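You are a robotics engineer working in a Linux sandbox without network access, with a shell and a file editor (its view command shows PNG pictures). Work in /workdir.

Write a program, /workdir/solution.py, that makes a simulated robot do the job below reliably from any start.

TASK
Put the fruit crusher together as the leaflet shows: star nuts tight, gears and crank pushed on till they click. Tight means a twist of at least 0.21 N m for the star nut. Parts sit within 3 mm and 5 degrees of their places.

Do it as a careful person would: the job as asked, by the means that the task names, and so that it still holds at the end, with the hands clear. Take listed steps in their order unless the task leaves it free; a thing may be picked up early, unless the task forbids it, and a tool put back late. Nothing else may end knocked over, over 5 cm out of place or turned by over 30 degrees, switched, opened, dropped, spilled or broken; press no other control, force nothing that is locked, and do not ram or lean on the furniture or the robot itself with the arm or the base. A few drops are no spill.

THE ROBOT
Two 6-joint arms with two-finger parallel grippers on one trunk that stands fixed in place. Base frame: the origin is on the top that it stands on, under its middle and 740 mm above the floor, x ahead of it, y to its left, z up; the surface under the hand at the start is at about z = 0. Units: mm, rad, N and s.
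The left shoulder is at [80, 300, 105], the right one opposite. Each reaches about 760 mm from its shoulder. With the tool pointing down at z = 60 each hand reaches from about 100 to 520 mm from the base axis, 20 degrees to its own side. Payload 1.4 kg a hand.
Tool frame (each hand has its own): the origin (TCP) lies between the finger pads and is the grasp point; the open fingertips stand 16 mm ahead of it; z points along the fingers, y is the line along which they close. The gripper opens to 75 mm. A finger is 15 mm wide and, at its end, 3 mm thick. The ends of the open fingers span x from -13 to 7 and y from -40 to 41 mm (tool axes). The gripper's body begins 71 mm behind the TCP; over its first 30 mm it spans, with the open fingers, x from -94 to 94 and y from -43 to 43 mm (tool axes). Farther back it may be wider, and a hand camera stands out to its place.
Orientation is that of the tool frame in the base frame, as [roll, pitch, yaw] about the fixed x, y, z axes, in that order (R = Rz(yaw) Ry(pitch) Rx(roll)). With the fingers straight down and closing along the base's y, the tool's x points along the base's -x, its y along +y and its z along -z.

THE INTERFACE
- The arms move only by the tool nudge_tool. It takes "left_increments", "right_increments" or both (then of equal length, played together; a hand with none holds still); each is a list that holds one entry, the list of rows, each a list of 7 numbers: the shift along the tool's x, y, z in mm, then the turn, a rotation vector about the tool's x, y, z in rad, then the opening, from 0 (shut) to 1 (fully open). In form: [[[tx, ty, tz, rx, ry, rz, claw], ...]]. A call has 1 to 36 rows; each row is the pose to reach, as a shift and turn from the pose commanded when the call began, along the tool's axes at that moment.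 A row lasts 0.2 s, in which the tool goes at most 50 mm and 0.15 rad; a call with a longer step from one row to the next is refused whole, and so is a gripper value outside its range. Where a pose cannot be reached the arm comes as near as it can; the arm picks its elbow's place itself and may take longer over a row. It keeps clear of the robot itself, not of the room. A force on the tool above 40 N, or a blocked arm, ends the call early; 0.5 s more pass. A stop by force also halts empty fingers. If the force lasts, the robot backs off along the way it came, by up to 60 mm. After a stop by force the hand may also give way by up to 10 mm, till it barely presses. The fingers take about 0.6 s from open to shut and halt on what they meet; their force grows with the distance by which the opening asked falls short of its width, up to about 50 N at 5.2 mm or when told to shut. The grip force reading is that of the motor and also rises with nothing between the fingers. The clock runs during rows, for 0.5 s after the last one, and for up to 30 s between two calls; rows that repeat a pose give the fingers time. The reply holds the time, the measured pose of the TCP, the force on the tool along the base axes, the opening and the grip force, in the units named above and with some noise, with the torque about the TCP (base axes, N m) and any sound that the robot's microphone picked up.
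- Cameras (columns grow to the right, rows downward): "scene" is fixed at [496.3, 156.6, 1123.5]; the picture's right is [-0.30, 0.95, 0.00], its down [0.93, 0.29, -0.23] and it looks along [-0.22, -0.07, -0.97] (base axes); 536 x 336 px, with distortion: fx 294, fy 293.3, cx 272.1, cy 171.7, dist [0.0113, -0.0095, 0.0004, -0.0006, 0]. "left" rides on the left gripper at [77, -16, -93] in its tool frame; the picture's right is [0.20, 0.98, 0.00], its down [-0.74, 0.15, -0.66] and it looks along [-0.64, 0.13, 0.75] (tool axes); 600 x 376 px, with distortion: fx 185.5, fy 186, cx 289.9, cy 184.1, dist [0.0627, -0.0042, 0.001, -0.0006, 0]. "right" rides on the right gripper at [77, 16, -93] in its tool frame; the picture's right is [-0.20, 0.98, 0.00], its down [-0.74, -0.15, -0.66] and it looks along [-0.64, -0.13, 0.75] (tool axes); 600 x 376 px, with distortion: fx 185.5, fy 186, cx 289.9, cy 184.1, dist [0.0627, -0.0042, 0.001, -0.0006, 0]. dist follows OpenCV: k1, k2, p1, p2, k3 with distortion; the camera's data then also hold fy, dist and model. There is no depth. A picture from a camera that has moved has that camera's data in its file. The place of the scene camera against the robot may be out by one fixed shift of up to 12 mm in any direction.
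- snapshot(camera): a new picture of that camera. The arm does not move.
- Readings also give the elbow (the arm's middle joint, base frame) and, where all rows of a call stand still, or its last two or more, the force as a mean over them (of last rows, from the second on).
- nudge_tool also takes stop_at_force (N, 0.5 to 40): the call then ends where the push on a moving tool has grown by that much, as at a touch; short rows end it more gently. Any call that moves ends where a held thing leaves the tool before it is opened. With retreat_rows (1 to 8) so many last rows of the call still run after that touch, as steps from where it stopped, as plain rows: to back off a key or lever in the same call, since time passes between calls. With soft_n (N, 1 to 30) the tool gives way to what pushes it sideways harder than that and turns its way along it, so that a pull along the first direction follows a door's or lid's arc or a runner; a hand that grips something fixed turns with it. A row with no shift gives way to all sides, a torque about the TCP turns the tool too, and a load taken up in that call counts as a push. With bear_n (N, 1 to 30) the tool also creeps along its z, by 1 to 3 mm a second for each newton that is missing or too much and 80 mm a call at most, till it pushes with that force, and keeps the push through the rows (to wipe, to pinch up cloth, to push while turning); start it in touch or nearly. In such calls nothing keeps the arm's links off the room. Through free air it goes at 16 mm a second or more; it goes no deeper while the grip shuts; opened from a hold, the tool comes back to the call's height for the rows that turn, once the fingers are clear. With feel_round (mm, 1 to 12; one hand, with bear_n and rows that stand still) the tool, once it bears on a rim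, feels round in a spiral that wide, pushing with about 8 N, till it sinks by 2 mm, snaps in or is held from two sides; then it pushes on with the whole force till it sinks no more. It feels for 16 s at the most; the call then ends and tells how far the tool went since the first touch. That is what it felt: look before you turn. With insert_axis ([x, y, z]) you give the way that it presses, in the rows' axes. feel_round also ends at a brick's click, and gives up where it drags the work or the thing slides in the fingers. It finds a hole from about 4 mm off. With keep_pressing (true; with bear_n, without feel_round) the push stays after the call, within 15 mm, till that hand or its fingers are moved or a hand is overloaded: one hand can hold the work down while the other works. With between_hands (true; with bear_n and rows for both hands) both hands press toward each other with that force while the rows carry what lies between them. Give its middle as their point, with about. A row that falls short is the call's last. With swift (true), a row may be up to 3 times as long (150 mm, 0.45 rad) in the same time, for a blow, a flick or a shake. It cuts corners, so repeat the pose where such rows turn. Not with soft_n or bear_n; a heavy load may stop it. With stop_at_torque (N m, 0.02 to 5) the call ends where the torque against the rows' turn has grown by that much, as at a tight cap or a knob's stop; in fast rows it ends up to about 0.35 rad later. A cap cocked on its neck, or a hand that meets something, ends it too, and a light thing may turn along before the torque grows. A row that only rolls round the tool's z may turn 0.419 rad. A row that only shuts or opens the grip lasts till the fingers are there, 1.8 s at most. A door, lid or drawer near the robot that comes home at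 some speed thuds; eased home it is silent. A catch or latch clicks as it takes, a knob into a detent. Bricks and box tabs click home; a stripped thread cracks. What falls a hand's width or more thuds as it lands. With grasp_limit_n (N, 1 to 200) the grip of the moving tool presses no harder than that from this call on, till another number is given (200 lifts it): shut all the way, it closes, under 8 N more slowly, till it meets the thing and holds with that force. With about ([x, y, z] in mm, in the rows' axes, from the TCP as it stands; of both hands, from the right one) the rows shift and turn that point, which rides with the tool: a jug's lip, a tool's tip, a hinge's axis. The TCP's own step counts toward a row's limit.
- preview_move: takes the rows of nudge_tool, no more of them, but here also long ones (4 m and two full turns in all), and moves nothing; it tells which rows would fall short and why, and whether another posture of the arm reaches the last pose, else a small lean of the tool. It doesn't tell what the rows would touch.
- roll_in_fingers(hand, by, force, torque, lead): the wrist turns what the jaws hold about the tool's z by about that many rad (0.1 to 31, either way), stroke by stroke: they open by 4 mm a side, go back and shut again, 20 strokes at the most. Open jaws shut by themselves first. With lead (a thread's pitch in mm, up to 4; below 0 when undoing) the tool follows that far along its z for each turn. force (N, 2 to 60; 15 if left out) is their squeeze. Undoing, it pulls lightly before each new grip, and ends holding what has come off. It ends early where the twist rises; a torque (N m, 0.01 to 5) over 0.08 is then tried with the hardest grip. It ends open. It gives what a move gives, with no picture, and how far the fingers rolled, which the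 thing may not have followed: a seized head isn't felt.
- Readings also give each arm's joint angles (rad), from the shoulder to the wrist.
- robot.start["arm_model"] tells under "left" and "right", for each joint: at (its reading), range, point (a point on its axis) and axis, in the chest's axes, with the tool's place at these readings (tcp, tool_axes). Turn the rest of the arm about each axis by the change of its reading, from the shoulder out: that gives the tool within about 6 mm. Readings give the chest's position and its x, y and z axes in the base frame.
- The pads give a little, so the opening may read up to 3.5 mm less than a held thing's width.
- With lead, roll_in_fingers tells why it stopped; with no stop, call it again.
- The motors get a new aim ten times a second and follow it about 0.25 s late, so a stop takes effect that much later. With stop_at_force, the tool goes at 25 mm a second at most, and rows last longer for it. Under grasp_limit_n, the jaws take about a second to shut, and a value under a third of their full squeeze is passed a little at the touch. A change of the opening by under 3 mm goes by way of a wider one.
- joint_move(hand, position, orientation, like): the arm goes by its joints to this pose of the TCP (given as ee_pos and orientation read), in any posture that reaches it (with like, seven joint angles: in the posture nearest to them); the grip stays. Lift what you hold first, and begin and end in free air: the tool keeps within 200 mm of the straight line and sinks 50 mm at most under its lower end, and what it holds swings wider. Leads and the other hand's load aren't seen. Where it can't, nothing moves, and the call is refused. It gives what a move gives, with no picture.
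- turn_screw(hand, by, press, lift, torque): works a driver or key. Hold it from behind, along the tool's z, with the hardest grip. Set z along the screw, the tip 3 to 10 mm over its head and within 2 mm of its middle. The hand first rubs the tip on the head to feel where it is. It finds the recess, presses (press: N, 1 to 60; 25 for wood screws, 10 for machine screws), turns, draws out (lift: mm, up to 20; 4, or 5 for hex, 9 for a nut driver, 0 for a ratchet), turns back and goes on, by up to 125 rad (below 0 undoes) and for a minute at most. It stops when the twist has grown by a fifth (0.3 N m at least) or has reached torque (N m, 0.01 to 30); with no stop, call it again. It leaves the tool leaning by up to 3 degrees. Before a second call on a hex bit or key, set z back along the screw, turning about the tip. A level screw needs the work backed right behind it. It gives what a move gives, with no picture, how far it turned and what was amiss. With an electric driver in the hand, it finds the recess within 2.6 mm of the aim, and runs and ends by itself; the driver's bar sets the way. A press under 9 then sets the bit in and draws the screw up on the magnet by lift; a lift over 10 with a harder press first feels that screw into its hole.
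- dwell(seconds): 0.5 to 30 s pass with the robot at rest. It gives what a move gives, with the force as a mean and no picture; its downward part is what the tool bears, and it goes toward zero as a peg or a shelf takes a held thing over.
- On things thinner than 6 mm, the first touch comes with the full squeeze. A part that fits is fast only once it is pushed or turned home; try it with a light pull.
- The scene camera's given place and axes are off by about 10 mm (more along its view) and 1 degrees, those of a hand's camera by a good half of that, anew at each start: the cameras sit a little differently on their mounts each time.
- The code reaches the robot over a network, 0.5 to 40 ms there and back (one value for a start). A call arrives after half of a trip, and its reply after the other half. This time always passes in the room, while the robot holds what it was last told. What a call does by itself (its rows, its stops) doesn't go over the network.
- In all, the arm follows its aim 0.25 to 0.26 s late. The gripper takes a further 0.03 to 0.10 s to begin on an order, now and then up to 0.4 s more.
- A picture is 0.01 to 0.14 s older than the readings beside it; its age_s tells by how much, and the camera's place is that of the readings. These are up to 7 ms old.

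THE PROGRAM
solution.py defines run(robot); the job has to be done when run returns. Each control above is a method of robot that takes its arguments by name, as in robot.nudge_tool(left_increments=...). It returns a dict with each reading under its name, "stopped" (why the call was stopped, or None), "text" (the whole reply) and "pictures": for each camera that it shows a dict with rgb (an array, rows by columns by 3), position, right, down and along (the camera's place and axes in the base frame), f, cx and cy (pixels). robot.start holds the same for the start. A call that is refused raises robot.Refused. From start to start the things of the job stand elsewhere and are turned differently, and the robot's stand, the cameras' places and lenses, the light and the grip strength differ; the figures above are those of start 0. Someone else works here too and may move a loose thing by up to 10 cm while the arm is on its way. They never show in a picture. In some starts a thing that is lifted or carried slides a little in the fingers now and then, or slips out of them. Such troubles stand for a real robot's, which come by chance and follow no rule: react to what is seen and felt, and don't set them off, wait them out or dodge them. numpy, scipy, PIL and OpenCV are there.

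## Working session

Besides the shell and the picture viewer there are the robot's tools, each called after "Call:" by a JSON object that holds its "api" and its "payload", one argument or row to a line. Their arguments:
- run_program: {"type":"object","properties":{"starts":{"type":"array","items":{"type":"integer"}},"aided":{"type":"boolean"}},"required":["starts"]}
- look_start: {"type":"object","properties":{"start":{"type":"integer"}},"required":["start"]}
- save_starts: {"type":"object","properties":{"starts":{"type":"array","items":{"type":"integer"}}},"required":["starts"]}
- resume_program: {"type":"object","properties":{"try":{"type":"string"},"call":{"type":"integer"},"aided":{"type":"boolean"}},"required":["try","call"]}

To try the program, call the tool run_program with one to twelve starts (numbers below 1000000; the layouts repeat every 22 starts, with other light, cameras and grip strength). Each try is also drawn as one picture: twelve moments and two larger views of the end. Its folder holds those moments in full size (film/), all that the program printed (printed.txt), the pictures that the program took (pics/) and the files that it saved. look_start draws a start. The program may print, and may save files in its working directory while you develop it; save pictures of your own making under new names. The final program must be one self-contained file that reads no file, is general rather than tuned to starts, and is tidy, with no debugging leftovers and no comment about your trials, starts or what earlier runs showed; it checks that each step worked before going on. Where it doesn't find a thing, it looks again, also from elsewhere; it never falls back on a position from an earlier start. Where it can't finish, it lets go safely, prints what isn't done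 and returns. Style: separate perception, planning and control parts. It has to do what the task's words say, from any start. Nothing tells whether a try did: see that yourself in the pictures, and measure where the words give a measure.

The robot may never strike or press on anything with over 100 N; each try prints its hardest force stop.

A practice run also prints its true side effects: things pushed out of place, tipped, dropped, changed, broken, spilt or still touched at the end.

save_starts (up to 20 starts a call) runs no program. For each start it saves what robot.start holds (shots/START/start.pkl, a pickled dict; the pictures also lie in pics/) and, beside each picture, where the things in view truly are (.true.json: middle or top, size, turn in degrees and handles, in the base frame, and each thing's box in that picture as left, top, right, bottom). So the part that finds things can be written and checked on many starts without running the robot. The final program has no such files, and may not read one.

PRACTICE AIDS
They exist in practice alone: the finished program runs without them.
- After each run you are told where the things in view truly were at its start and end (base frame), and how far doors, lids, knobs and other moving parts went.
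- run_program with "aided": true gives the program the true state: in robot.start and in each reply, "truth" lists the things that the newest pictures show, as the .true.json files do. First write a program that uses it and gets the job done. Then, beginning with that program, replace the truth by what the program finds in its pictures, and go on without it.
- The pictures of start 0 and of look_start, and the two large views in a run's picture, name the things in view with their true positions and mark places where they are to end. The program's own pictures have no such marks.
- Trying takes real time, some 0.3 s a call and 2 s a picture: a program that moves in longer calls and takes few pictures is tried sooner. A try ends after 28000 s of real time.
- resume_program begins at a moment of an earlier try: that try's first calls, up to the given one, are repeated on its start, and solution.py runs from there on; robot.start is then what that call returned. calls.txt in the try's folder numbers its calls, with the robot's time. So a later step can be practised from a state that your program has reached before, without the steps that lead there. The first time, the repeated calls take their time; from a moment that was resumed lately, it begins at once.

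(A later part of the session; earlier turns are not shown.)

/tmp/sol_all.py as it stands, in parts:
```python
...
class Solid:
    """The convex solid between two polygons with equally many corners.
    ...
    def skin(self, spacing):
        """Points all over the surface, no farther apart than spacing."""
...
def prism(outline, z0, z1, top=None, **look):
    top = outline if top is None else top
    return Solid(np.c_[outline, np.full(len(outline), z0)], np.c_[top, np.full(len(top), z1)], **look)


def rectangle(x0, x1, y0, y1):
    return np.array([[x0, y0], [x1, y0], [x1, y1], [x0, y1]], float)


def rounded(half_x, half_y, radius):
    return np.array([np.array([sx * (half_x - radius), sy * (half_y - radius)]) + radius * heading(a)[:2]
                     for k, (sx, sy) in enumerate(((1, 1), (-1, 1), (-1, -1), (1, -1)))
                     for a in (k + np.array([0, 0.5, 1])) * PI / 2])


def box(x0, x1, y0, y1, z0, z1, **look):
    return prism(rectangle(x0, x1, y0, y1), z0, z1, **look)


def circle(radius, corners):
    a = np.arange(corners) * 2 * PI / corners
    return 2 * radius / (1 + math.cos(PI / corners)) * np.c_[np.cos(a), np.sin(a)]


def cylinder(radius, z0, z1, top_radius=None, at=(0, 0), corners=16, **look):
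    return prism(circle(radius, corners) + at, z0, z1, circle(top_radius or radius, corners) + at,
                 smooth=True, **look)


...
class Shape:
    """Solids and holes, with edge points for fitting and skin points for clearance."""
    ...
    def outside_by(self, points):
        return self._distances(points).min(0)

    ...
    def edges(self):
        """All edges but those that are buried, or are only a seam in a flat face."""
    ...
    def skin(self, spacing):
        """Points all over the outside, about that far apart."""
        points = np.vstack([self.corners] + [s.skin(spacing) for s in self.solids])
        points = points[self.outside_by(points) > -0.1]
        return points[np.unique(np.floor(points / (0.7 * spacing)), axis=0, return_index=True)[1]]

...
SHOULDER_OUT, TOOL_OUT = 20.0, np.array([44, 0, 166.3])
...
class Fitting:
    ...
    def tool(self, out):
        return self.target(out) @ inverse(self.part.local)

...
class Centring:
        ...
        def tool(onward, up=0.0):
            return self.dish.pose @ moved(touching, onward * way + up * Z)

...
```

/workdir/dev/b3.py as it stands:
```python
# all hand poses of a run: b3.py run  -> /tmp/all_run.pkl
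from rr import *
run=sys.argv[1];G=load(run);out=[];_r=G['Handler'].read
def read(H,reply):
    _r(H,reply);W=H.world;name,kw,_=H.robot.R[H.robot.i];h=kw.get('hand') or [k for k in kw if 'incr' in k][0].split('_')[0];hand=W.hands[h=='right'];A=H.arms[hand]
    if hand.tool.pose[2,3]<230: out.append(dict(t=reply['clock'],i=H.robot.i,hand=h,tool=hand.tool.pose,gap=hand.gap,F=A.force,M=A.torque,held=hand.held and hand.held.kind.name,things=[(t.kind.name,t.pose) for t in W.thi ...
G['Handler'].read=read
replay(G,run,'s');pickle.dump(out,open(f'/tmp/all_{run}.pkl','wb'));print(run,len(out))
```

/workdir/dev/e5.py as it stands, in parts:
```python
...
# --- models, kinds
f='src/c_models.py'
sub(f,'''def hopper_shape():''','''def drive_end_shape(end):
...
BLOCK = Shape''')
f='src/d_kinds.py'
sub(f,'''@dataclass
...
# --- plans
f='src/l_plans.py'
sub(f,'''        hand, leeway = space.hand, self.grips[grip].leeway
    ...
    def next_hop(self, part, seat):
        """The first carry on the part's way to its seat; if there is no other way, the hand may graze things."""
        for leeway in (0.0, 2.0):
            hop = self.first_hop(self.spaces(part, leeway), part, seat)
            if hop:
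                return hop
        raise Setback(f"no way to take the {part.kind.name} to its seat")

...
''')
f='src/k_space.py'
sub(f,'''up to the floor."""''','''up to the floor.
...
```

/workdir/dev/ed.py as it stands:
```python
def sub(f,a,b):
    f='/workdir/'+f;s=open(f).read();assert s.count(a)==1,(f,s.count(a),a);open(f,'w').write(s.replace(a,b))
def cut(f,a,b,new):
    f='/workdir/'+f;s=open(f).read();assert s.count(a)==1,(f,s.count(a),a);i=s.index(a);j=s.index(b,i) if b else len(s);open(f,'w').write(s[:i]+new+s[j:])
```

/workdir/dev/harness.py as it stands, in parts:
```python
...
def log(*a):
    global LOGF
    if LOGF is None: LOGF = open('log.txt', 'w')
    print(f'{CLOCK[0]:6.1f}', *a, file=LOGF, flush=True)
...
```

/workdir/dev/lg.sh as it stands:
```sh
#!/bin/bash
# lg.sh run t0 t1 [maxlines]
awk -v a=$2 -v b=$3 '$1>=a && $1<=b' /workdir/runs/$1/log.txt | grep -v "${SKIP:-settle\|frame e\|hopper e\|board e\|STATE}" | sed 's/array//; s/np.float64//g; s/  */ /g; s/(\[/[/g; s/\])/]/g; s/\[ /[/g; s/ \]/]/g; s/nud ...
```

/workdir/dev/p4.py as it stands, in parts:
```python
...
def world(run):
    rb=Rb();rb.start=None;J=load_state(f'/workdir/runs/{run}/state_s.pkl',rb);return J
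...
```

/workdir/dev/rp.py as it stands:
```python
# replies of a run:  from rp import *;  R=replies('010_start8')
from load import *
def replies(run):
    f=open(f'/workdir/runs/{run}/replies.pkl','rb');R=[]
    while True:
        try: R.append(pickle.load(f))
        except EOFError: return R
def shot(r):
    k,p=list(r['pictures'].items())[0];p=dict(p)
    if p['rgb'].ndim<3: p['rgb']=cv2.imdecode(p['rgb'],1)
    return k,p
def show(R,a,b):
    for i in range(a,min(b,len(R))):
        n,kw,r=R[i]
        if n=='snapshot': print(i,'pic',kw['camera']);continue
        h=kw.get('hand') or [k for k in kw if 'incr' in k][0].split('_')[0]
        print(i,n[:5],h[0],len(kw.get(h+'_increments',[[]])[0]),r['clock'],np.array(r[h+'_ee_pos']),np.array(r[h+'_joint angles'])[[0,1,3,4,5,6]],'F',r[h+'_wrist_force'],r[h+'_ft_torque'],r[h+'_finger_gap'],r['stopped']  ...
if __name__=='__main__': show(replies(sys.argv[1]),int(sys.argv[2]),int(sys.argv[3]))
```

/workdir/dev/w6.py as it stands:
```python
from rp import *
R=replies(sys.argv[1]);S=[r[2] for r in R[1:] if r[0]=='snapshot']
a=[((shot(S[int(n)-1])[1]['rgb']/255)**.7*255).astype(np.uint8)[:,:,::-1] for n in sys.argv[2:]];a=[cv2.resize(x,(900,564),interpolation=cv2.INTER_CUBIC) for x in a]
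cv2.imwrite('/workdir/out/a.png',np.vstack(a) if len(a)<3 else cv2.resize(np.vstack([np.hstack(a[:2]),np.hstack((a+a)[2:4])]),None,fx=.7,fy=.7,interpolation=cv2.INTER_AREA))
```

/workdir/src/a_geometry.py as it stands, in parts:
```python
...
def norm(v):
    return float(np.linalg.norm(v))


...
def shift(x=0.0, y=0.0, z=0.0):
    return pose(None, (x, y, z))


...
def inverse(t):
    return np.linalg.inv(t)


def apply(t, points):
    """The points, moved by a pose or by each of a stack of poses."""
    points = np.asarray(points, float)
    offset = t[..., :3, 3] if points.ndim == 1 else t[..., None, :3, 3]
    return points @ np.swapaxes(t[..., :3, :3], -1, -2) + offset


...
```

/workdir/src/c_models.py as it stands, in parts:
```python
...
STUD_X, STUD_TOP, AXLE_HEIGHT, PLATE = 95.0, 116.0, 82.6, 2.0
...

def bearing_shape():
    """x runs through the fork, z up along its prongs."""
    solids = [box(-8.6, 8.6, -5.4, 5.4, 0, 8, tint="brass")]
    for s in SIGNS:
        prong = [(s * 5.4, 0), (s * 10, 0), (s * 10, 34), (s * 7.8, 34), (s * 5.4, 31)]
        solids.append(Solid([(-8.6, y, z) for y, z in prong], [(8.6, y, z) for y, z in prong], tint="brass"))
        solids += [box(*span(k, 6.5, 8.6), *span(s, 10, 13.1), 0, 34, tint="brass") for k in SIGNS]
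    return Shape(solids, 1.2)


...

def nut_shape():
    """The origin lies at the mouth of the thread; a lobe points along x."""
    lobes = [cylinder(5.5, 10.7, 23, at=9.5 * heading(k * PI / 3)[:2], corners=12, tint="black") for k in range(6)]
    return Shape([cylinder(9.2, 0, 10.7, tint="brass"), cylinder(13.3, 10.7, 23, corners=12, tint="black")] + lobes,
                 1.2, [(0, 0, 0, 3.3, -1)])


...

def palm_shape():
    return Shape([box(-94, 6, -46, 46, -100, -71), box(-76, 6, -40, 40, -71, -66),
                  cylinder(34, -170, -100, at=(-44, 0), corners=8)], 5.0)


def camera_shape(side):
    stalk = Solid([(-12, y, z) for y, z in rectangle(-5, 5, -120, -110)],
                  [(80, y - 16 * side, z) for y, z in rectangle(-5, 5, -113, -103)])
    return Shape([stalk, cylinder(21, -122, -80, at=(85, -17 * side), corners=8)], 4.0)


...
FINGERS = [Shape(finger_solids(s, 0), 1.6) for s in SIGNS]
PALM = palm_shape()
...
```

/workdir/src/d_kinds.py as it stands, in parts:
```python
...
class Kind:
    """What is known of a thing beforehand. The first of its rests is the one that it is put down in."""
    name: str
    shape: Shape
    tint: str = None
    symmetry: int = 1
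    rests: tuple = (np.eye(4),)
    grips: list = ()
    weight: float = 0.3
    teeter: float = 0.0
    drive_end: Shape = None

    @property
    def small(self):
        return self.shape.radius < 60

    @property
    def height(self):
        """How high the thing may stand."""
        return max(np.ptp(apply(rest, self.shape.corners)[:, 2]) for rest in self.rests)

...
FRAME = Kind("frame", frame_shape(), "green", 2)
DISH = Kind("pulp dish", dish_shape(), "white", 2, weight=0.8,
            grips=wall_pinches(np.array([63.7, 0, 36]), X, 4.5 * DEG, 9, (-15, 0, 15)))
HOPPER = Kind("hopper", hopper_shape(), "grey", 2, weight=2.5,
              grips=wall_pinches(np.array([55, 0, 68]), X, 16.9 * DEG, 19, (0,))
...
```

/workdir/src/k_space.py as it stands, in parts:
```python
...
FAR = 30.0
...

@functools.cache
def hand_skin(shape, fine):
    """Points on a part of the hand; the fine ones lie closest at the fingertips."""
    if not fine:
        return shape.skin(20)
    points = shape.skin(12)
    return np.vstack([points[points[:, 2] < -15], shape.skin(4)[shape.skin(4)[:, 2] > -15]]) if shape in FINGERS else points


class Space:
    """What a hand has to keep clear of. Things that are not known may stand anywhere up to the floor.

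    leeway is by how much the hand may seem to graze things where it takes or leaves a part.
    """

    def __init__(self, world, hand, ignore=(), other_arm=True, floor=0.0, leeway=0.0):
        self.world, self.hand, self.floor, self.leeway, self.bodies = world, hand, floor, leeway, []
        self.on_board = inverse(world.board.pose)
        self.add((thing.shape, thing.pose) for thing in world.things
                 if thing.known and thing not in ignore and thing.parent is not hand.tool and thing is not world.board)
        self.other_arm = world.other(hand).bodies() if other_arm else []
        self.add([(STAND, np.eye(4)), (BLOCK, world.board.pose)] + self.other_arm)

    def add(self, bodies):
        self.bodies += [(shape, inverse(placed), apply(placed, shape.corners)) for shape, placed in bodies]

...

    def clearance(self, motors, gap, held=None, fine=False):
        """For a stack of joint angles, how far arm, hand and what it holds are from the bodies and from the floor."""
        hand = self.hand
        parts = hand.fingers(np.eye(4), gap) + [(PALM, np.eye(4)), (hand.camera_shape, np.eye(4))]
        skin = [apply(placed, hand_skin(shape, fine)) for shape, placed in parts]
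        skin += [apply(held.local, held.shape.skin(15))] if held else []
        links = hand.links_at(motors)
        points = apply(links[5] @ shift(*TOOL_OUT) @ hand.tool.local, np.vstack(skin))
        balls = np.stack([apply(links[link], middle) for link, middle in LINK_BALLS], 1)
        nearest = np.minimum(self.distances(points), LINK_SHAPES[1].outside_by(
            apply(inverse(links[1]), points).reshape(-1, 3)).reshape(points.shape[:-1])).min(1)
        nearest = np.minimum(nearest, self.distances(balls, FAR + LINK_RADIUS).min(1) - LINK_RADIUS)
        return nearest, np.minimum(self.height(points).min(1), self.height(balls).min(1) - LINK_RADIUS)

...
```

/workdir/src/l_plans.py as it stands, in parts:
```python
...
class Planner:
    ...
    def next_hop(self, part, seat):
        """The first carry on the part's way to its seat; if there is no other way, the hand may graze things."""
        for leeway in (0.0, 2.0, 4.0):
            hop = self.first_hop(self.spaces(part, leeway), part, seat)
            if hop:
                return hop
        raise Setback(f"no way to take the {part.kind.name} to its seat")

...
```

```bash
cd /workdir/dev; pkill -f b3.py; sleep 1; pkill -f b3.py; ps aux | grep b3 | head -3; cat > e1.py <<'E'
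from ed import *
sub('src/c_models.py','''def palm_shape():
    return Shape([box(-94, 6, -46, 46, -100, -71), box(-76, 6, -40, 40, -71, -66),
                  cylinder(34, -170, -100, at=(-44, 0), corners=8)], 5.0)
''','''def palm_shape():
    """A block, with a rounded bar at the root of the fingers on either side."""
    solids = [box(-94, 6, -46, 46, -100, -71), box(-76, 6, -40, 40, -71, -66),
              cylinder(34, -170, -100, at=(-44, 0), corners=8)]
    for middle in (-83, -5):
        cuts = [[(middle + x, y, z - 68) for x, z in circle(radius, 8)] for y, radius in ((-39, 9), (-26, 20), (26, 20), (39, 9))]
        solids += [Solid(a, b) for a, b in zip(cuts, cuts[1:])]
    return Shape(solids, 5.0)
''')
sub('src/c_models.py','''def bearing_shape():''','''def dish_bulk():
    return Shape([prism(rounded(62.2, 42.5, 6), 0, 36, rounded(65, 46, 6))], 2.5)


def bearing_shape():''')
sub('src/c_models.py','''def nut_shape():''','''def hopper_bulk():
    return Shape([box(-107, 107, -61.6, 61.6, 0, PLATE),
                  prism(rectangle(-36.3, 36.3, -46, 46), PLATE, 68, rectangle(-56.3, 56.3, -68.2, 68.2))], 3.0)


def nut_shape():''')
sub('src/d_kinds.py','''    """What is known of a thing beforehand. The first of its rests is the one that it is put down in."""''',
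'''    """What is known of a thing beforehand. The first of its rests is the one that it is put down in.

    bulk is a hollow thing's shape with the hollow filled.
    """''')
sub('src/d_kinds.py','''    drive_end: Shape = None
''','''    drive_end: Shape = None
    bulk: Shape = None
''')
sub('src/d_kinds.py','''"white", 2, weight=0.8,''','''"white", 2, weight=0.8, bulk=dish_bulk(),''')
sub('src/d_kinds.py','''"grey", 2, weight=2.5,''','''"grey", 2, weight=2.5, bulk=hopper_bulk(),''')
cut('src/k_space.py','@functools.cache\ndef hand_skin','class Space','''@functools.cache
def hand_skin(shape, fine):
    """Points on a part of the hand; the fine ones lie close along its edges."""
    if not fine:
        return shape.skin(20)
    return np.vstack([shape.skin(20), shape.edges.points[::1 + (shape in FINGERS)]])


''')
sub('src/k_space.py','''        self.add((thing.shape, thing.pose) for thing in world.things''','''        self.add((thing.kind.bulk or thing.shape, thing.pose) for thing in world.things''')
sub('src/k_space.py','''    def clearance(self''','''    def poking(self, tools, parts):
        """For a stack of tool poses, how far the bodies' corners are from the parts of the hand."""
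        corners, nearest = np.vstack([corners for _, _, corners in self.bodies]), np.full(len(tools), FAR)
        corners = corners[np.linalg.norm(corners - tools[:, None, :3, 3], axis=2).min(0) < 190]
        for shape, placed in parts:
            local = apply(inverse(tools @ placed), corners)
            near = ((local > shape.low - 10) & (local < shape.high + 10)).all(2)
            if near.any():
                np.minimum.at(nearest, np.nonzero(near)[0], shape.outside_by(local[near]))
        return nearest

    def clearance(self''')
sub('src/k_space.py','''        points = apply(links[5] @ shift(*TOOL_OUT) @ hand.tool.local, np.vstack(skin))
''','''        tools = links[5] @ shift(*TOOL_OUT) @ hand.tool.local
        points = apply(tools, np.vstack(skin))
''')
sub('src/k_space.py','''        return nearest, np.minimum(self.height''','''        nearest = np.minimum(nearest, self.poking(tools, parts))
        return nearest, np.minimum(self.height''')
sub('src/l_plans.py','for leeway in (0.0, 2.0, 4.0):','for leeway in (0.0, 2.0):')
E
python e1.py; python build.py xmock.py; cat > q2.py <<'E'
from load import *
for s in FINGERS[:1]+[PALM,camera_shape(1)]: print(len(s.skin(20)),len(s.skin(12)),len(s.edges.points),len(hand_skin(s,True)))
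E
python q2.py; cat par.sh mock.py xmock.py; cat /workdir/src/a_geometry.py | grep -n "def apply" -A8
```

```text
agent    12188  0.0  0.0   4320  2640 ?        S    23:40   0:00 grep b3
73 168 436 291
250 590 704 954
54 119 228 282
#!/bin/bash
# par.sh script args... : one process per argument, two at a time
export OMP_NUM_THREADS=1 OPENBLAS_NUM_THREADS=1
s=$1; shift; rm -f /tmp/par_*.txt
printf '%s\n' "$@" | xargs -P2 -I{} sh -c "timeout 280 python $s {} > /tmp/par_{}.txt 2>&1"
for a in "$@"; do cat /tmp/par_$a.txt; done
# crash test: perfect arms, perception bypassed.  python dev/mock.py 13
import sys,pickle,json,os,numpy as np
G={'__name__':'sol'};sys.modules['sol']=type(sys)('sol');G=sys.modules['sol'].__dict__
exec(compile(open('/workdir/solution.py').read(),'/workdir/solution.py','exec'),G);globals().update({k:v for k,v in G.items() if not k.startswith('__')})
WORLD=[None];_init=World.__init__
def init(s): _init(s);WORLD[0]=s
World.__init__=init
G['fit_shape']=lambda picture,shape,expected,*a,**k: Sighting(expected,np.diag([10,10,10,1e4,1e4,1e4.__float__()]),np.zeros(6),.8,.8,.8,200.)
G['overlay']=lambda *a:None
for v in G.values():
    if isinstance(v,Kind): v.weight=0
class Mock:
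    class Refused(Exception): pass
    def __init__(s,n):
        s.start=pickle.load(open(f'/workdir/shots/{n}/start.pkl','rb'));s.start['truth']=json.load(open(f'/workdir/shots/{n}/pics/000_scene.true.json'))['things']
        s.C={h:pose(Rotation.from_euler('xyz',s.start[h+'_orientation']).as_matrix(),s.start[h+'_ee_pos']) for h in SIDES};s.t=0;s.q={h:backward(SIDES[h],s.C[h]) for h in SIDES};s.gap={h:75. for h in SIDES};s.op={h:1. for h in SIDES}
    def sync(s,J):
        WORLD[0]=J.world
        for hand,arm in J.handler.arms.items(): h=hand.name;s.C[h]=forward(hand.side,arm.aim);s.q[h]=hand.motors.copy();s.gap[h]=hand.gap;s.op[h]=arm.opening
    def read(s):
        r={k:v for k,v in s.start.items() if k!='pictures'};r.update(stopped=None,text='clock',clock=s.t)
        for h in SIDES:
            r[h+'_ee_pos']=forward(SIDES[h],s.q[h])[:3,3].tolist();r[h+'_joint angles']=np.insert(s.q[h],2,0).tolist();r[h+'_finger_gap']=s.gap[h]
        return r
    def joint_move(s,hand,position,orientation): s.C[hand]=pose(Rotation.from_euler('xyz',orientation).as_matrix(),position);s.t+=1;return s.read()
    def dwell(s,seconds): s.t+=seconds;return s.read()
    def snapshot(s,camera): return {'pictures':{camera:s.start['pictures'][camera]},'text':'taken','stopped':None,'truth':s.start['truth']}
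    def nudge_tool(s,**kw):
        for h in SIDES:
            if h+'_increments' not in kw: continue
            rows=kw[h+'_increments'][0];assert len(rows)<=36;P=np.eye(4)
            for r in rows:
                D=from_twist(np.array(r[:6]));d,a=difference(P,D);k=3 if kw.get('swift') else 1;assert d<=50*k and a<=.15*k and 0<=r[6]<=1,'step';P=D
                q=backward(SIDES[h],s.C[h]@D);assert ((q>JOINT_LOW)&(q<JOINT_HIGH)).all(),('reach',q)
                s.q[h]=np.clip(s.q[h],q-OWN_DROOP-FRICTION_LAG,q-OWN_DROOP+FRICTION_LAG)
            s.C[h]=s.C[h]@P;s.t+=.2*len(rows)+.5
            if r[6]>0: s.gap[h]=75*r[6]+(2.2 if kw.get('swift') else 0)
            elif s.op[h]>0:
                hand=[x for x in WORLD[0].hands if x.name==h][0];T=hand.tool.pose
                c=[(difference(T,t.pose@S@g.tool),g.width) for t in WORLD[0].things if t.known and t.kind.grips and norm(t.middle-T[:3,3])<130 for S in t.kind.symmetries for g in t.kind.grips]
                s.gap[h]=max(min(c,key=lambda x:x[0][0]+50*x[0][1])[1]-.8,0) if c else 0
            s.op[h]=r[6]
        return s.read()
for c in (ClickFitting,NutFitting):
    def mk(f):
        def g(s):
            f(s)
            if isinstance(s,ClickFitting): s.push(0,0,3);s.handler.sounds.append('snap')
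            return True
        return g
    c.bring_home=mk(c.bring_home)
_rel=DishFitting.release
def rel(s): _rel(s);s.part.local=s.part.local@shift(2.5,-3,0)
DishFitting.release=rel
Tightening.twist=property(lambda s: .6 if s.out==0 else .1)
os.makedirs('/tmp/mock',exist_ok=True);os.chdir('/tmp/mock')
for n in sys.argv[1:]: G['run'](Mock(int(n)))
def main(robot):
    J = JOB[0] = Job(robot); truth_start(J, robot.start['truth']); J.run()
run = guarded(main)
73:def apply(t, points):
74-    """The points, moved by a pose or by each of a stack of poses."""
75-    points = np.asarray(points, float)
76-    offset = t[..., :3, 3] if points.ndim == 1 else t[..., None, :3, 3]
77-    return points @ np.swapaxes(t[..., :3, :3], -1, -2) + offset
78-
79-
80-def rotation_vector(t):
81-    r = t[:3, :3]
```

```bash
cd /workdir/dev; cat al.py | head -40; cat p7.py; SKIP='settle\|frame e\|hopper e\|board e\|STATE\|stops so far' W=200 ./lg.sh 023_start32 285 345 30; SKIP='settle\|frame e\|hopper e\|board e\|STATE\|stops so far' W=200 ./lg.sh 023_start24 1150 1230 30
```

```text
# loads a sweep:  J,F,truth = album('019_start3')
from rp import *
exec(open('/workdir/dev/harness.py').read())
Thing.votes=0.0;Thing.newly_lost=False
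class Rb:
    robot=None
def album(run):
    R=replies(run);shots=[r[2] for r in R[1:] if r[0]=='snapshot'];rb=Rb();rb.start=R[0][2]
    J,F=load_state(f'/workdir/runs/{run}/state_a.pkl',rb);truth=[]
    for p in F.album: p.image=Picture(shot(shots[p.number-1])[1],None).image
    for T in [p.truth for p in F.album[::-1]]+[rb.start['truth']]:
        for t in T:
            if t['name'] in KN and not any(u['name']==t['name'] and (t['name'] not in('bearing','star nut') or np.allclose(u['centre'],t['centre'],atol=5)) for u in truth): truth.append(t)
    relate(J,truth)
    return J,F,truth
def relate(J,truth):
    rb=J.robot
    Fc=[t['centre'] for t in rb.start['truth'] if t['name']=='crusher frame'][0];fr=J.world.frame.pose
    if fr[0,0]<0: fr=fr@rot_z(PI)
    M=fr@inverse(shift(Fc[0],Fc[1],12))
    for t in truth: t['pose']=M@pose_from_truth(t);t['mid']=apply(M,t['centre']);t['kind']=KN[t['name']]
def verdict(g,truth):
    t=min(truth,key=lambda t:norm(t['mid']-g.middle)+30*(t['kind'] is not g.kind));d=g.middle-t['mid']
    if t['kind'] is not g.kind or norm(d)>9: return False,f"FALSE near {t['name']} {norm(d):.0f}",t
    a=g.kind.angle_between(g.pose,t['pose'])/DEG;flat=t['tilt']<3 or g.kind is CRANK and t['tilt']<20 or g.kind.round
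    da=a if flat else abs(math.acos(np.clip(g.pose[2,2],-1,1))/DEG-t['tilt'])
    return (da<20 or g.kind is NUT and t['tilt']<3 and g.pose[2,2]>.97),f"d {d.round(1)} a {da:.0f} tilt {t['tilt']:.0f}",t
def say(g): return ' '.join(f"{p.number}:{s.edges*100:.0f}/{s.tint*100:.0f}"+(f"s{s.share*10:.0f}" if s.share<.9 else '') for p,s in g.sightings.items())
from al import *
import time
for run in sys.argv[1:]:
    rb=Rb();rb.start=None;J=load_state(f'/workdir/runs/022_start{run}/state_s.pkl',rb);W=J.world
    d=J.parts[0];d.put(W.frame,W.frame.pose@J.seats[0].local,spread(1,1));print(run,W.frame.middle)
    for way in (X,-X,Y,-Y):
        t=time.time()
        try:
            d.put(W.frame,W.frame.pose@J.seats[0].local@shift(*-3*way),spread(1,1));h,T=best_nudge(W,d,way,3);A=d.pose@T;m=h.motors_for(A);print('  ',way,h.name,A[:3,2].round(2).tolist(),A[:3,0].round(2).tolist(),T[:3,3],round(Space(W,h,ignore=[d],other_arm=False).clearance(m[None],SHUT,fine=True)[0][0],1),m,round(time.time()-t,1))
        except Setback as e: print('  ',way,e)
    for h in W.hands:
        m=view_for(Space(W,h,other_arm=False),d,d.middle,(180,260),lambda v:12*np.arccos(v[:,2]));c=h.tool_at(m)@h.camera.local;print('  view',h.name,c[:3,3]-d.middle,c[:3,2])
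 287.4 p41r bearing e0.68 t0.71 sh1.00 len475 d [0. -0.3 0.3] [-0.1 -0. -0.2] near+0.00 
 291.5 p42r bearing e0.65 t0.69 sh0.64 len347 d [0. 0.2 0.3] [0.9 -0.3 -0.2] near+-0.00 
 291.5 took gap 16.5 inhand [-0. 0.9 1.3 1. -0. -0.1] ([113., -396., 46.], 164.0, 0)
 291.5 == bearing right held [402.1 -441.5 58.3] grip [0. -0.3 -1.] [0. 5.2 20.6] final [259.6 11. 102.1] [0.3 0. -1.] 4.7 cpu79
 297.1 p43r bearing e0.64 t0.75 sh0.63 len338 d [0.1 0.2 0.3] [0.3 26. 0.5] WIDE from 0.47 
 297.1 !! SETBACK the bearing lies 0 mm and 26 degrees from where it did run:2690 > carry:2553 > check_steady:2511 Setback the bearing lies 0 mm and 26 degrees from where it did
 299.2 == bearing right held [267.3 8.9 156.] grip [-0. -0.7 -0.7] [-0.1 6.3 17.6] final [258.6 10.9 99.2] [0.7 0. -0.7] 4.7 cpu81
 301.8 p44r bearing e0.63 t0.78 sh0.61 len291 d [0.8 -0.3 -0.3] [-0.1 0.4 -0.6] near+-0.03 
 303.4 p45r bearing e0.67 t0.78 sh0.63 len340 d [-0.2 -0.2 -0.] [-0.1 0.1 -0.1] 
 307.5 p46l bearing e0.81 t0.67 sh0.85 len620 d [0.9 0.5 -1.] [0.5 -29.8 0.2] WIDE from 0.47 
 307.5 align 1 [8. 1.2 44.4] [0.4 -29.7 0.5] F [2. 5.1 1.1] gap 16.5 ([-22., 57., 128.], -89.0, 29)
 312.5 poise 39.3 [0.4 -0.2 40.5] [-0.2 0.2 0.] F [-3.2 -5.7 -5.2] gap 16.5 ([-22., 57., 128.], -89.0, 29)
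 314.6 push 27.299999999999997 1 2 [-0.3 -0.6 25.3] [-0.3 0.5 -0.] F [2.7 4.4 0.8] gap 16.5 ([-22., 57., 128.], -89.0, 29)
 316.6 push -2.0 5 [-0.2 -0.4 1.4] [0. 0.2 -0.1] F [4.4 5.1 4.7] gap 16.5 ([-22., 57., 128.], -89.0, 29)
 317.3 bring_home [-0.4 -0.3 1.4] [0.1 0.3 -0.1] F [1.9 1.6 0.5] gap 16.5 ([-22., 57., 128.], -89.0, 29)
 319.9 p47r bearing e0.86 t0.54 sh0.57 len227 d [1. -0.7 -0.4] [-1.1 1.2 -0.6] near+0.00 
 319.9 DONE 2 bearing [-0.9 -0.5 -0.1 1. 1. -0.5] ([-22., 56., 87.], -90.0, 0) [[290.0, -40.0], 90.0)]
 319.9 == bearing right lies [514.1 -347.4 16.4] grip [0. -0.1 -1.] [0. 4.8 21.9] final [304.8 -101. 103.3] [0.1 0. -1.] 7.4 cpu88
 319.9 !! SETBACK no free way for the left arm take:3241 > take:2534 > reach:2516 > park:2447 > go:2442 > route:1848 Setback no free way for the left arm
 329.1 == bearing right lies [514.1 -347.4 16.4] grip [0. 0.1 -1.] [0. -4.8 21.9] final [304.8 -101. 103.3] [0.1 0. -1.] 7.4 cpu92
 329.1 !! SETBACK no free way for the left arm take:3241 > take:2534 > reach:2516 > park:2447 > go:2442 > route:1848 Setback no free way for the left arm
 335.9 == bearing right lies [514.1 -347.4 16.4] grip [0. -0.5 -0.9] [0. 4.3 21.] final [305.3 -101. 102.5] [0.5 0. -0.9] 7.6 cpu96
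 335.9 !! SETBACK no free way for the left arm take:3241 > take:2534 > reach:2516 > park:2447 > go:2442 > route:1848 Setback no free way for the left arm
 341.9 == bearing right lies [514.1 -347.4 16.4] grip [0. 0.5 -0.9] [0. -4.3 21.] final [305.3 -101. 102.5] [0.5 0. -0.9] 7.6 cpu101
 341.9 !! SETBACK no free way for the left arm take:3241 > take:2534 > reach:2516 > park:2447 > go:2442 > route:1848 Setback no free way for the left arm
1158.1 wrench out 0.0 twist -0.05 gap 37.8 rise -0.0 angle 120 F [6.5 -3.2 3.1] [-2. 2.2 0.4]
1166.5 strokes 2 out 0.0 twist 0.24 gap 28.7 rise -0.4 angle 120 F [6.7 -5.4 2.] [0.4 -0.4 -0.7]
1181.0 wrench out 0.0 twist 0.02 gap 27.9 rise -0.4 angle 120 F [2.6 -2.6 1.9] [-1.7 -0.5 0.1]
1183.8 p133l nut e0.73 t0.31 sh0.47 len88 d [0.6 3.2 -2.5] [0.2 -0.1 5.7] near+-0.03 
1183.8 DONE 9 star nut [-1.3 -0. -2.2 -1.5 -1.1 -0.1] ([95., 0., 119.], 7.0, 0) [[290.0, 110.0], 90.0)]
1183.8 == white gear left lies [376.1 -107.8 22.4] grip [0. 0.4 -0.9] [0. -3.7 26.5] final [301.5 209. 98.7] [0.1 -0.9 -0.4] 6.8 cpu259
1190.3 p134l gear e0.67 t0.51 sh1.00 len333 d [-0.1 -0.3 0.3] [-0. 0.1 -15.1] near+0.01 
1192.8 p135l gear e0.69 t0.40 sh0.96 len353 d [0.1 -0.5 0.2] [-0. 0. -2.5] near+-0.01 
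1197.7 p136l gear e0.69 t0.04 sh0.82 len320 d [-0.3 -0.1 -0.1] [0.4 1. -0.] near+-0.00 
1197.7 took gap 20.1 inhand [0.1 -0.9 -0.8 -1. -0. -0.] ([95., -223., 40.], 53.0, 0)
1197.7 == white gear left held [376.5 -108.6 52.3] grip [-0. 0.4 -0.9] [-0.1 -3.2 27.2] final [302.5 209.9 98.4] [0. -0.9 -0.4] 6.2 cpu261
1197.7 !! SETBACK no free way for the left arm run:2690 > carry:2551 > go:2442 > route:1848 Setback no free way for the left arm
1201.5 == white gear left held [376.2 -106.6 80.4] grip [-0. 0.4 -0.9] [-0.1 -3.2 27.2] final [302.5 209.9 98.4] [0. -0.9 -0.4] 6.2 cpu262
1201.5 !! SETBACK no free way for the left arm run:2690 > carry:2551 > go:2442 > route:1848 Setback no free way for the left arm
1203.0 == white gear left held [375.6 -106.4 82.7] grip [-0. 0.4 -0.9] [-0.1 -3.2 27.2] final [302.5 209.9 98.4] [0. -0.9 -0.4] 6.2 cpu262
1203.0 !! SETBACK no free way for the left arm run:2690 > carry:2551 > go:2442 > route:1848 Setback no free way for the left arm
1204.2 == white gear left held [375.6 -106.3 82.7] grip [-0. 0.4 -0.9] [-0.1 -3.2 27.2] final [302.5 209.9 98.4] [0. -0.9 -0.4] 6.2 cpu263
1204.2 !! SETBACK no free way for the left arm run:2690 > carry:2551 > go:2442 > route:1848 Setback no free way for the left arm
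1205.6 GAVE UP white gear
1205.6 !! SETBACK no free way for the left arm withdraw:3101 > set_down:2564 > carry:2551 > go:2442 > route:1848 Setback no free way for the left arm
1207.4 !! SETBACK no free way for the left arm withdraw:3101 > set_down:2564 > carry:2551 > go:2442 > route:1848 Setback no free way for the left arm
1209.1 !! SETBACK no free way for the left arm withdraw:3101 > set_down:2564 > carry:2551 > go:2442 > route:1848 Setback no free way for the left arm
1211.0 !! SETBACK no free way for the left arm withdraw:3101 > set_down:2564 > carry:2551 > go:2442 > route:1848 Setback no free way for the left arm
1213.3 !! SETBACK no free way for the left arm withdraw:3101 > set_down:2564 > carry:2551 > go:2442 > route:1848 Setback no free way for the left arm
1227.5 p137l gear e0.62 t0.20 sh0.82 len321 d [0.3 0.3 -0.2] [0.6 -0.4 0.] near+0.00 
```

```bash
cd /workdir/dev; cat > q3.py <<'E'
import glob,re,numpy as np
for f in sorted(glob.glob('/workdir/runs/02[123]_start*/log.txt')):
    held=False
    for l in open(f):
        if ' took gap' in l: held=True
        if 'DONE' in l or ' lies [' in l and '==' in l: held=False
        if 'WIDE' in l and 'frame e' not in l:
            v=re.findall(r'\[([^\]]*)\]',l)
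            try: d=np.array(v[0].replace(',',' ').split(),float);a=np.array(v[1].replace(',',' ').split(),float)
            except: continue
            if np.linalg.norm(a)>8 or np.linalg.norm(d)>5: print(f.split('/')[3],'H' if held else '-',' '.join(l.split())[:130])
E
python q3.py; python w6.py 023_start32 42 43 44 46
```

```text
021_start1 H 555.7 p89r nut e0.74 t0.23 sh0.61 len159 d [-2. 2.3 -4.5] [-3.4 -4.8 2. ] WIDE from 0.46
021_start1 H 1254.4 p134l crank e0.63 t0.35 sh0.68 len298 d [-3.8 1. 8.2] [ 0.5 -1. 1.4] WIDE from 0.39
021_start1 H 1360.5 p139r crank e0.71 t0.59 sh0.27 len89 d [ 3.2 -0.9 -4.6] [0.7 0.3 1.3] WIDE from 0.42
021_start4 H 1112.6 p122r gear e0.69 t0.21 sh0.91 len338 d [-1.3 1.5 -2.7] [ 8.1 0.3 -3.8] WIDE from 0.34
021_start5 H 222.4 p34l bearing e0.96 t0.79 sh0.37 len172 d [ 0.9 -0.7 -1.3] [ 1.2 -10.9 1.1] WIDE from 0.25
021_start5 - 559.8 p57r bearing e0.52 t0.84 sh0.53 len290 d [ 0.3 5.3 -3.9] [-1. 0.5 0.5] WIDE from 0.48
021_start5 - 605.7 p64r bearing e0.59 t0.60 sh0.59 len338 d [-1.5 -1.3 2.5] [-15.6 8. 1.6] WIDE from 0.46
021_start5 H 620.7 p67l bearing e0.67 t0.63 sh0.64 len188 d [ 2.9 0.9 -1. ] [ 0.4 -17.3 5.3] WIDE from 0.44
021_start8 - 198.7 p30r bearing e0.49 t0.62 sh0.84 len382 d [ 2.3 2.6 -20.9] [-19.4 10.9 -3.6] WIDE from 0.23
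021_start8 H 243.3 p38l bearing e0.70 t0.81 sh0.32 len215 d [ 2.9 -1.2 -2. ] [ 0.5 -11.4 -1.1] WIDE from 0.26
021_start8 H 329.1 p42l bearing e0.74 t0.79 sh0.39 len268 d [ 1.6 0. -1.8] [ -0.3 -11.8 3.3] WIDE from 0.30
021_start8 H 730.6 p91r hopper e0.62 t0.36 sh0.68 len2212 d [-3.5 1.1 -5.6] [-0.8 1.8 0.3] WIDE from 0.32
021_start8 H 788.6 p101r nut e0.69 t0.48 sh0.35 len155 d [ 1.2 -1.5 6. ] [-1.3 -1.3 5.6] WIDE from 0.20
022_start0 H 639.1 p60l bearing e0.59 t0.70 sh0.61 len354 d [-2.4 -0.3 2.6] [ 0.4 19.5 -0.1] WIDE from 0.41
022_start0 H 942.8 p103r nut e0.79 t0.57 sh0.51 len123 d [1.6 2. 6.6] [ 1. -0.9 -2.5] WIDE from 0.29
022_start1 H 1247.8 p133r gear e0.64 t0.43 sh0.85 len335 d [-2.2 -9.9 -0.4] [-2.2 0.2 0.8] WIDE from 0.25
022_start11 H 934.0 p127l nut e0.72 t0.03 sh0.84 len174 d [ 2.1 1.1 -1. ] [-2.1 0.6 21. ] WIDE from 0.34
022_start13 - 598.1 p83l roller e0.60 t0.19 sh0.90 len749 d [ 0.5 -2.7 2.9] [2.7 9.2 0.2] WIDE from 0.34
022_start18 H 741.9 p93l nut e0.76 t0.25 sh0.97 len208 d [1. 2.4 0.1] [-1.6 1.9 18.5] WIDE from 0.38
022_start3 - 326.1 p47r bearing e0.54 t0.81 sh0.51 len299 d [ 0.9 5.3 -2.6] [-1.9 0.4 0.6] WIDE from 0.47
022_start5 H 260.4 p41l bearing e0.98 t0.80 sh0.40 len228 d [ 1.2 -0.6 -0.5] [ -0.4 -10.7 0.3] WIDE from 0.26
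022_start5 - 287.5 p44r bearing e0.72 t0.52 sh1.00 len444 d [-3.1 -8.2 -0.7] [ -6.5 4.4 -12.3] WIDE from 0.47
022_start5 - 296.3 p45r bearing e0.60 t0.69 sh1.00 len420 d [3.3 6.7 2.5] [-2.1 4.5 3.9] WIDE from 0.50
022_start5 H 322.2 p50l bearing e0.92 t0.84 sh0.45 len286 d [ 1.4 -0.4 -1.5] [ 0.1 -9.6 -1.9] WIDE from 0.26
022_start5 - 361.5 p55r bearing e0.55 t0.80 sh0.47 len256 d [ 0.6 5.6 -2.5] [-2.3 0.2 -0.4] WIDE from 0.49
022_start5 H 715.6 p107r nut e0.68 t0.61 sh0.51 len184 d [-3.5 1.2 1.4] [ 1.2 -3.2 9.6] WIDE from 0.50
022_start5 H 1281.4 p146l crank e0.69 t0.71 sh1.00 len542 d [-9.5 -5.1 -5.6] [12.7 2.9 7.8] WIDE from 0.21
022_start9 H 337.4 p50l bearing e0.53 t0.57 sh0.62 len372 d [ 5.8 0.5 -2.8] [ 0.2 1.4 -0.2] WIDE from 0.42
022_start9 H 345.5 p51r bearing e0.83 t0.89 sh0.48 len311 d [-5.4 0.1 0.8] [-2.6 -8.1 1.6] WIDE from 0.38
022_start9 H 425.7 p64l bearing e0.56 t0.71 sh0.51 len310 d [ 4.8 0.9 -2.8] [0.9 1.2 1. ] WIDE from 0.47
022_start9 H 603.6 p95r roller e0.59 t0.47 sh0.79 len382 d [-1.1 6.1 -1.9] [-3.4 -0.9 -1.4] WIDE from 0.37
023_start17 H 143.6 p24r dish e0.70 t0.31 sh0.64 len1336 d [ 1.7 4.6 -1.1] [ 0.9 0.5 -1.8] WIDE from 0.42
023_start19 H 160.1 p26r dish e0.77 t0.33 sh0.64 len1353 d [ 2.6 6. -1.5] [ 1.9 0.5 -0.9] WIDE from 0.42
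023_start24 H 339.8 p44l bearing e0.57 t0.69 sh0.58 len341 d [-2.3 -0.1 2.5] [ 0.4 15. 0.2] WIDE from 0.46
023_start24 H 380.9 p50l bearing e0.55 t0.77 sh0.47 len261 d [ 4.9 1.2 -2.9] [-0.1 -1.1 0.1] WIDE from 0.49
023_start25 H 1158.8 p142l crank e0.63 t0.50 sh0.48 len175 d [ -8.8 -12.8 -13.2] [-13.7 16.8 0.9] WIDE from 0.46
023_start25 H 1172.8 p145r crank e0.62 t0.25 sh0.86 len249 d [ 9.1 8.8 18.4] [ 12.2 -33.9 0.1] WIDE from 0.33
023_start26 - 790.5 p104l nut e0.78 t0.57 sh1.00 len218 d [ 5.9 0.4 -1.4] [0.5 0.4 3.9] WIDE from 0.47
023_start26 H 817.6 p109r nut e0.71 t0.30 sh0.53 len109 d [-6.4 2.1 0.7] [16. 21.8 -3.3] WIDE from 0.40
023_start26 H 872.7 p110l nut e0.78 t0.42 sh0.80 len176 d [ 6.8 -2.9 4.9] [-13.9 -22.5 -11.2] WIDE from 0.44
023_start26 H 881.2 p111r nut e0.50 t0.52 sh0.56 len285 d [-0.3 -0.1 4.5] [ 9.5 0.5 -16.4] WIDE from 0.38
023_start26 H 904.2 p112l nut e0.70 t0.46 sh0.78 len179 d [-1.4 1.2 -4.5] [-2.9 -3. 30.4] WIDE from 0.42
023_start26 H 977.2 p117r nut e0.71 t0.30 sh0.51 len125 d [-2.9 4.1 -5.8] [-1.5 -1.8 -6.3] WIDE from 0.48
023_start26 H 1110.1 p120r nut e0.83 t0.62 sh0.86 len188 d [-0.1 4.5 -2.5] [ -2.7 1.3 -17.6] WIDE from 0.45
023_start30 - 252.0 p34r bearing e0.60 t0.63 sh0.83 len421 d [ -1.8 -3.2 -18.1] [-18.5 10.7 -2.8] WIDE from 0.33
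023_start30 - 274.8 p37r bearing e0.78 t0.49 sh1.00 len481 d [ 0. 1.3 -0.3] [-0.9 0.4 8.7] WIDE from 0.51
023_start32 H 297.1 p43r bearing e0.64 t0.75 sh0.63 len338 d [0.1 0.2 0.3] [ 0.3 26. 0.5] WIDE from 0.47
023_start32 H 307.5 p46l bearing e0.81 t0.67 sh0.85 len620 d [ 0.9 0.5 -1. ] [ 0.5 -29.8 0.2] WIDE from 0.47
023_start38 - 502.2 p63r bearing e0.74 t0.61 sh0.59 len228 d [ -0.7 0.8 -17.5] [-0.3 -1. 0.6] WIDE from 0.41
```

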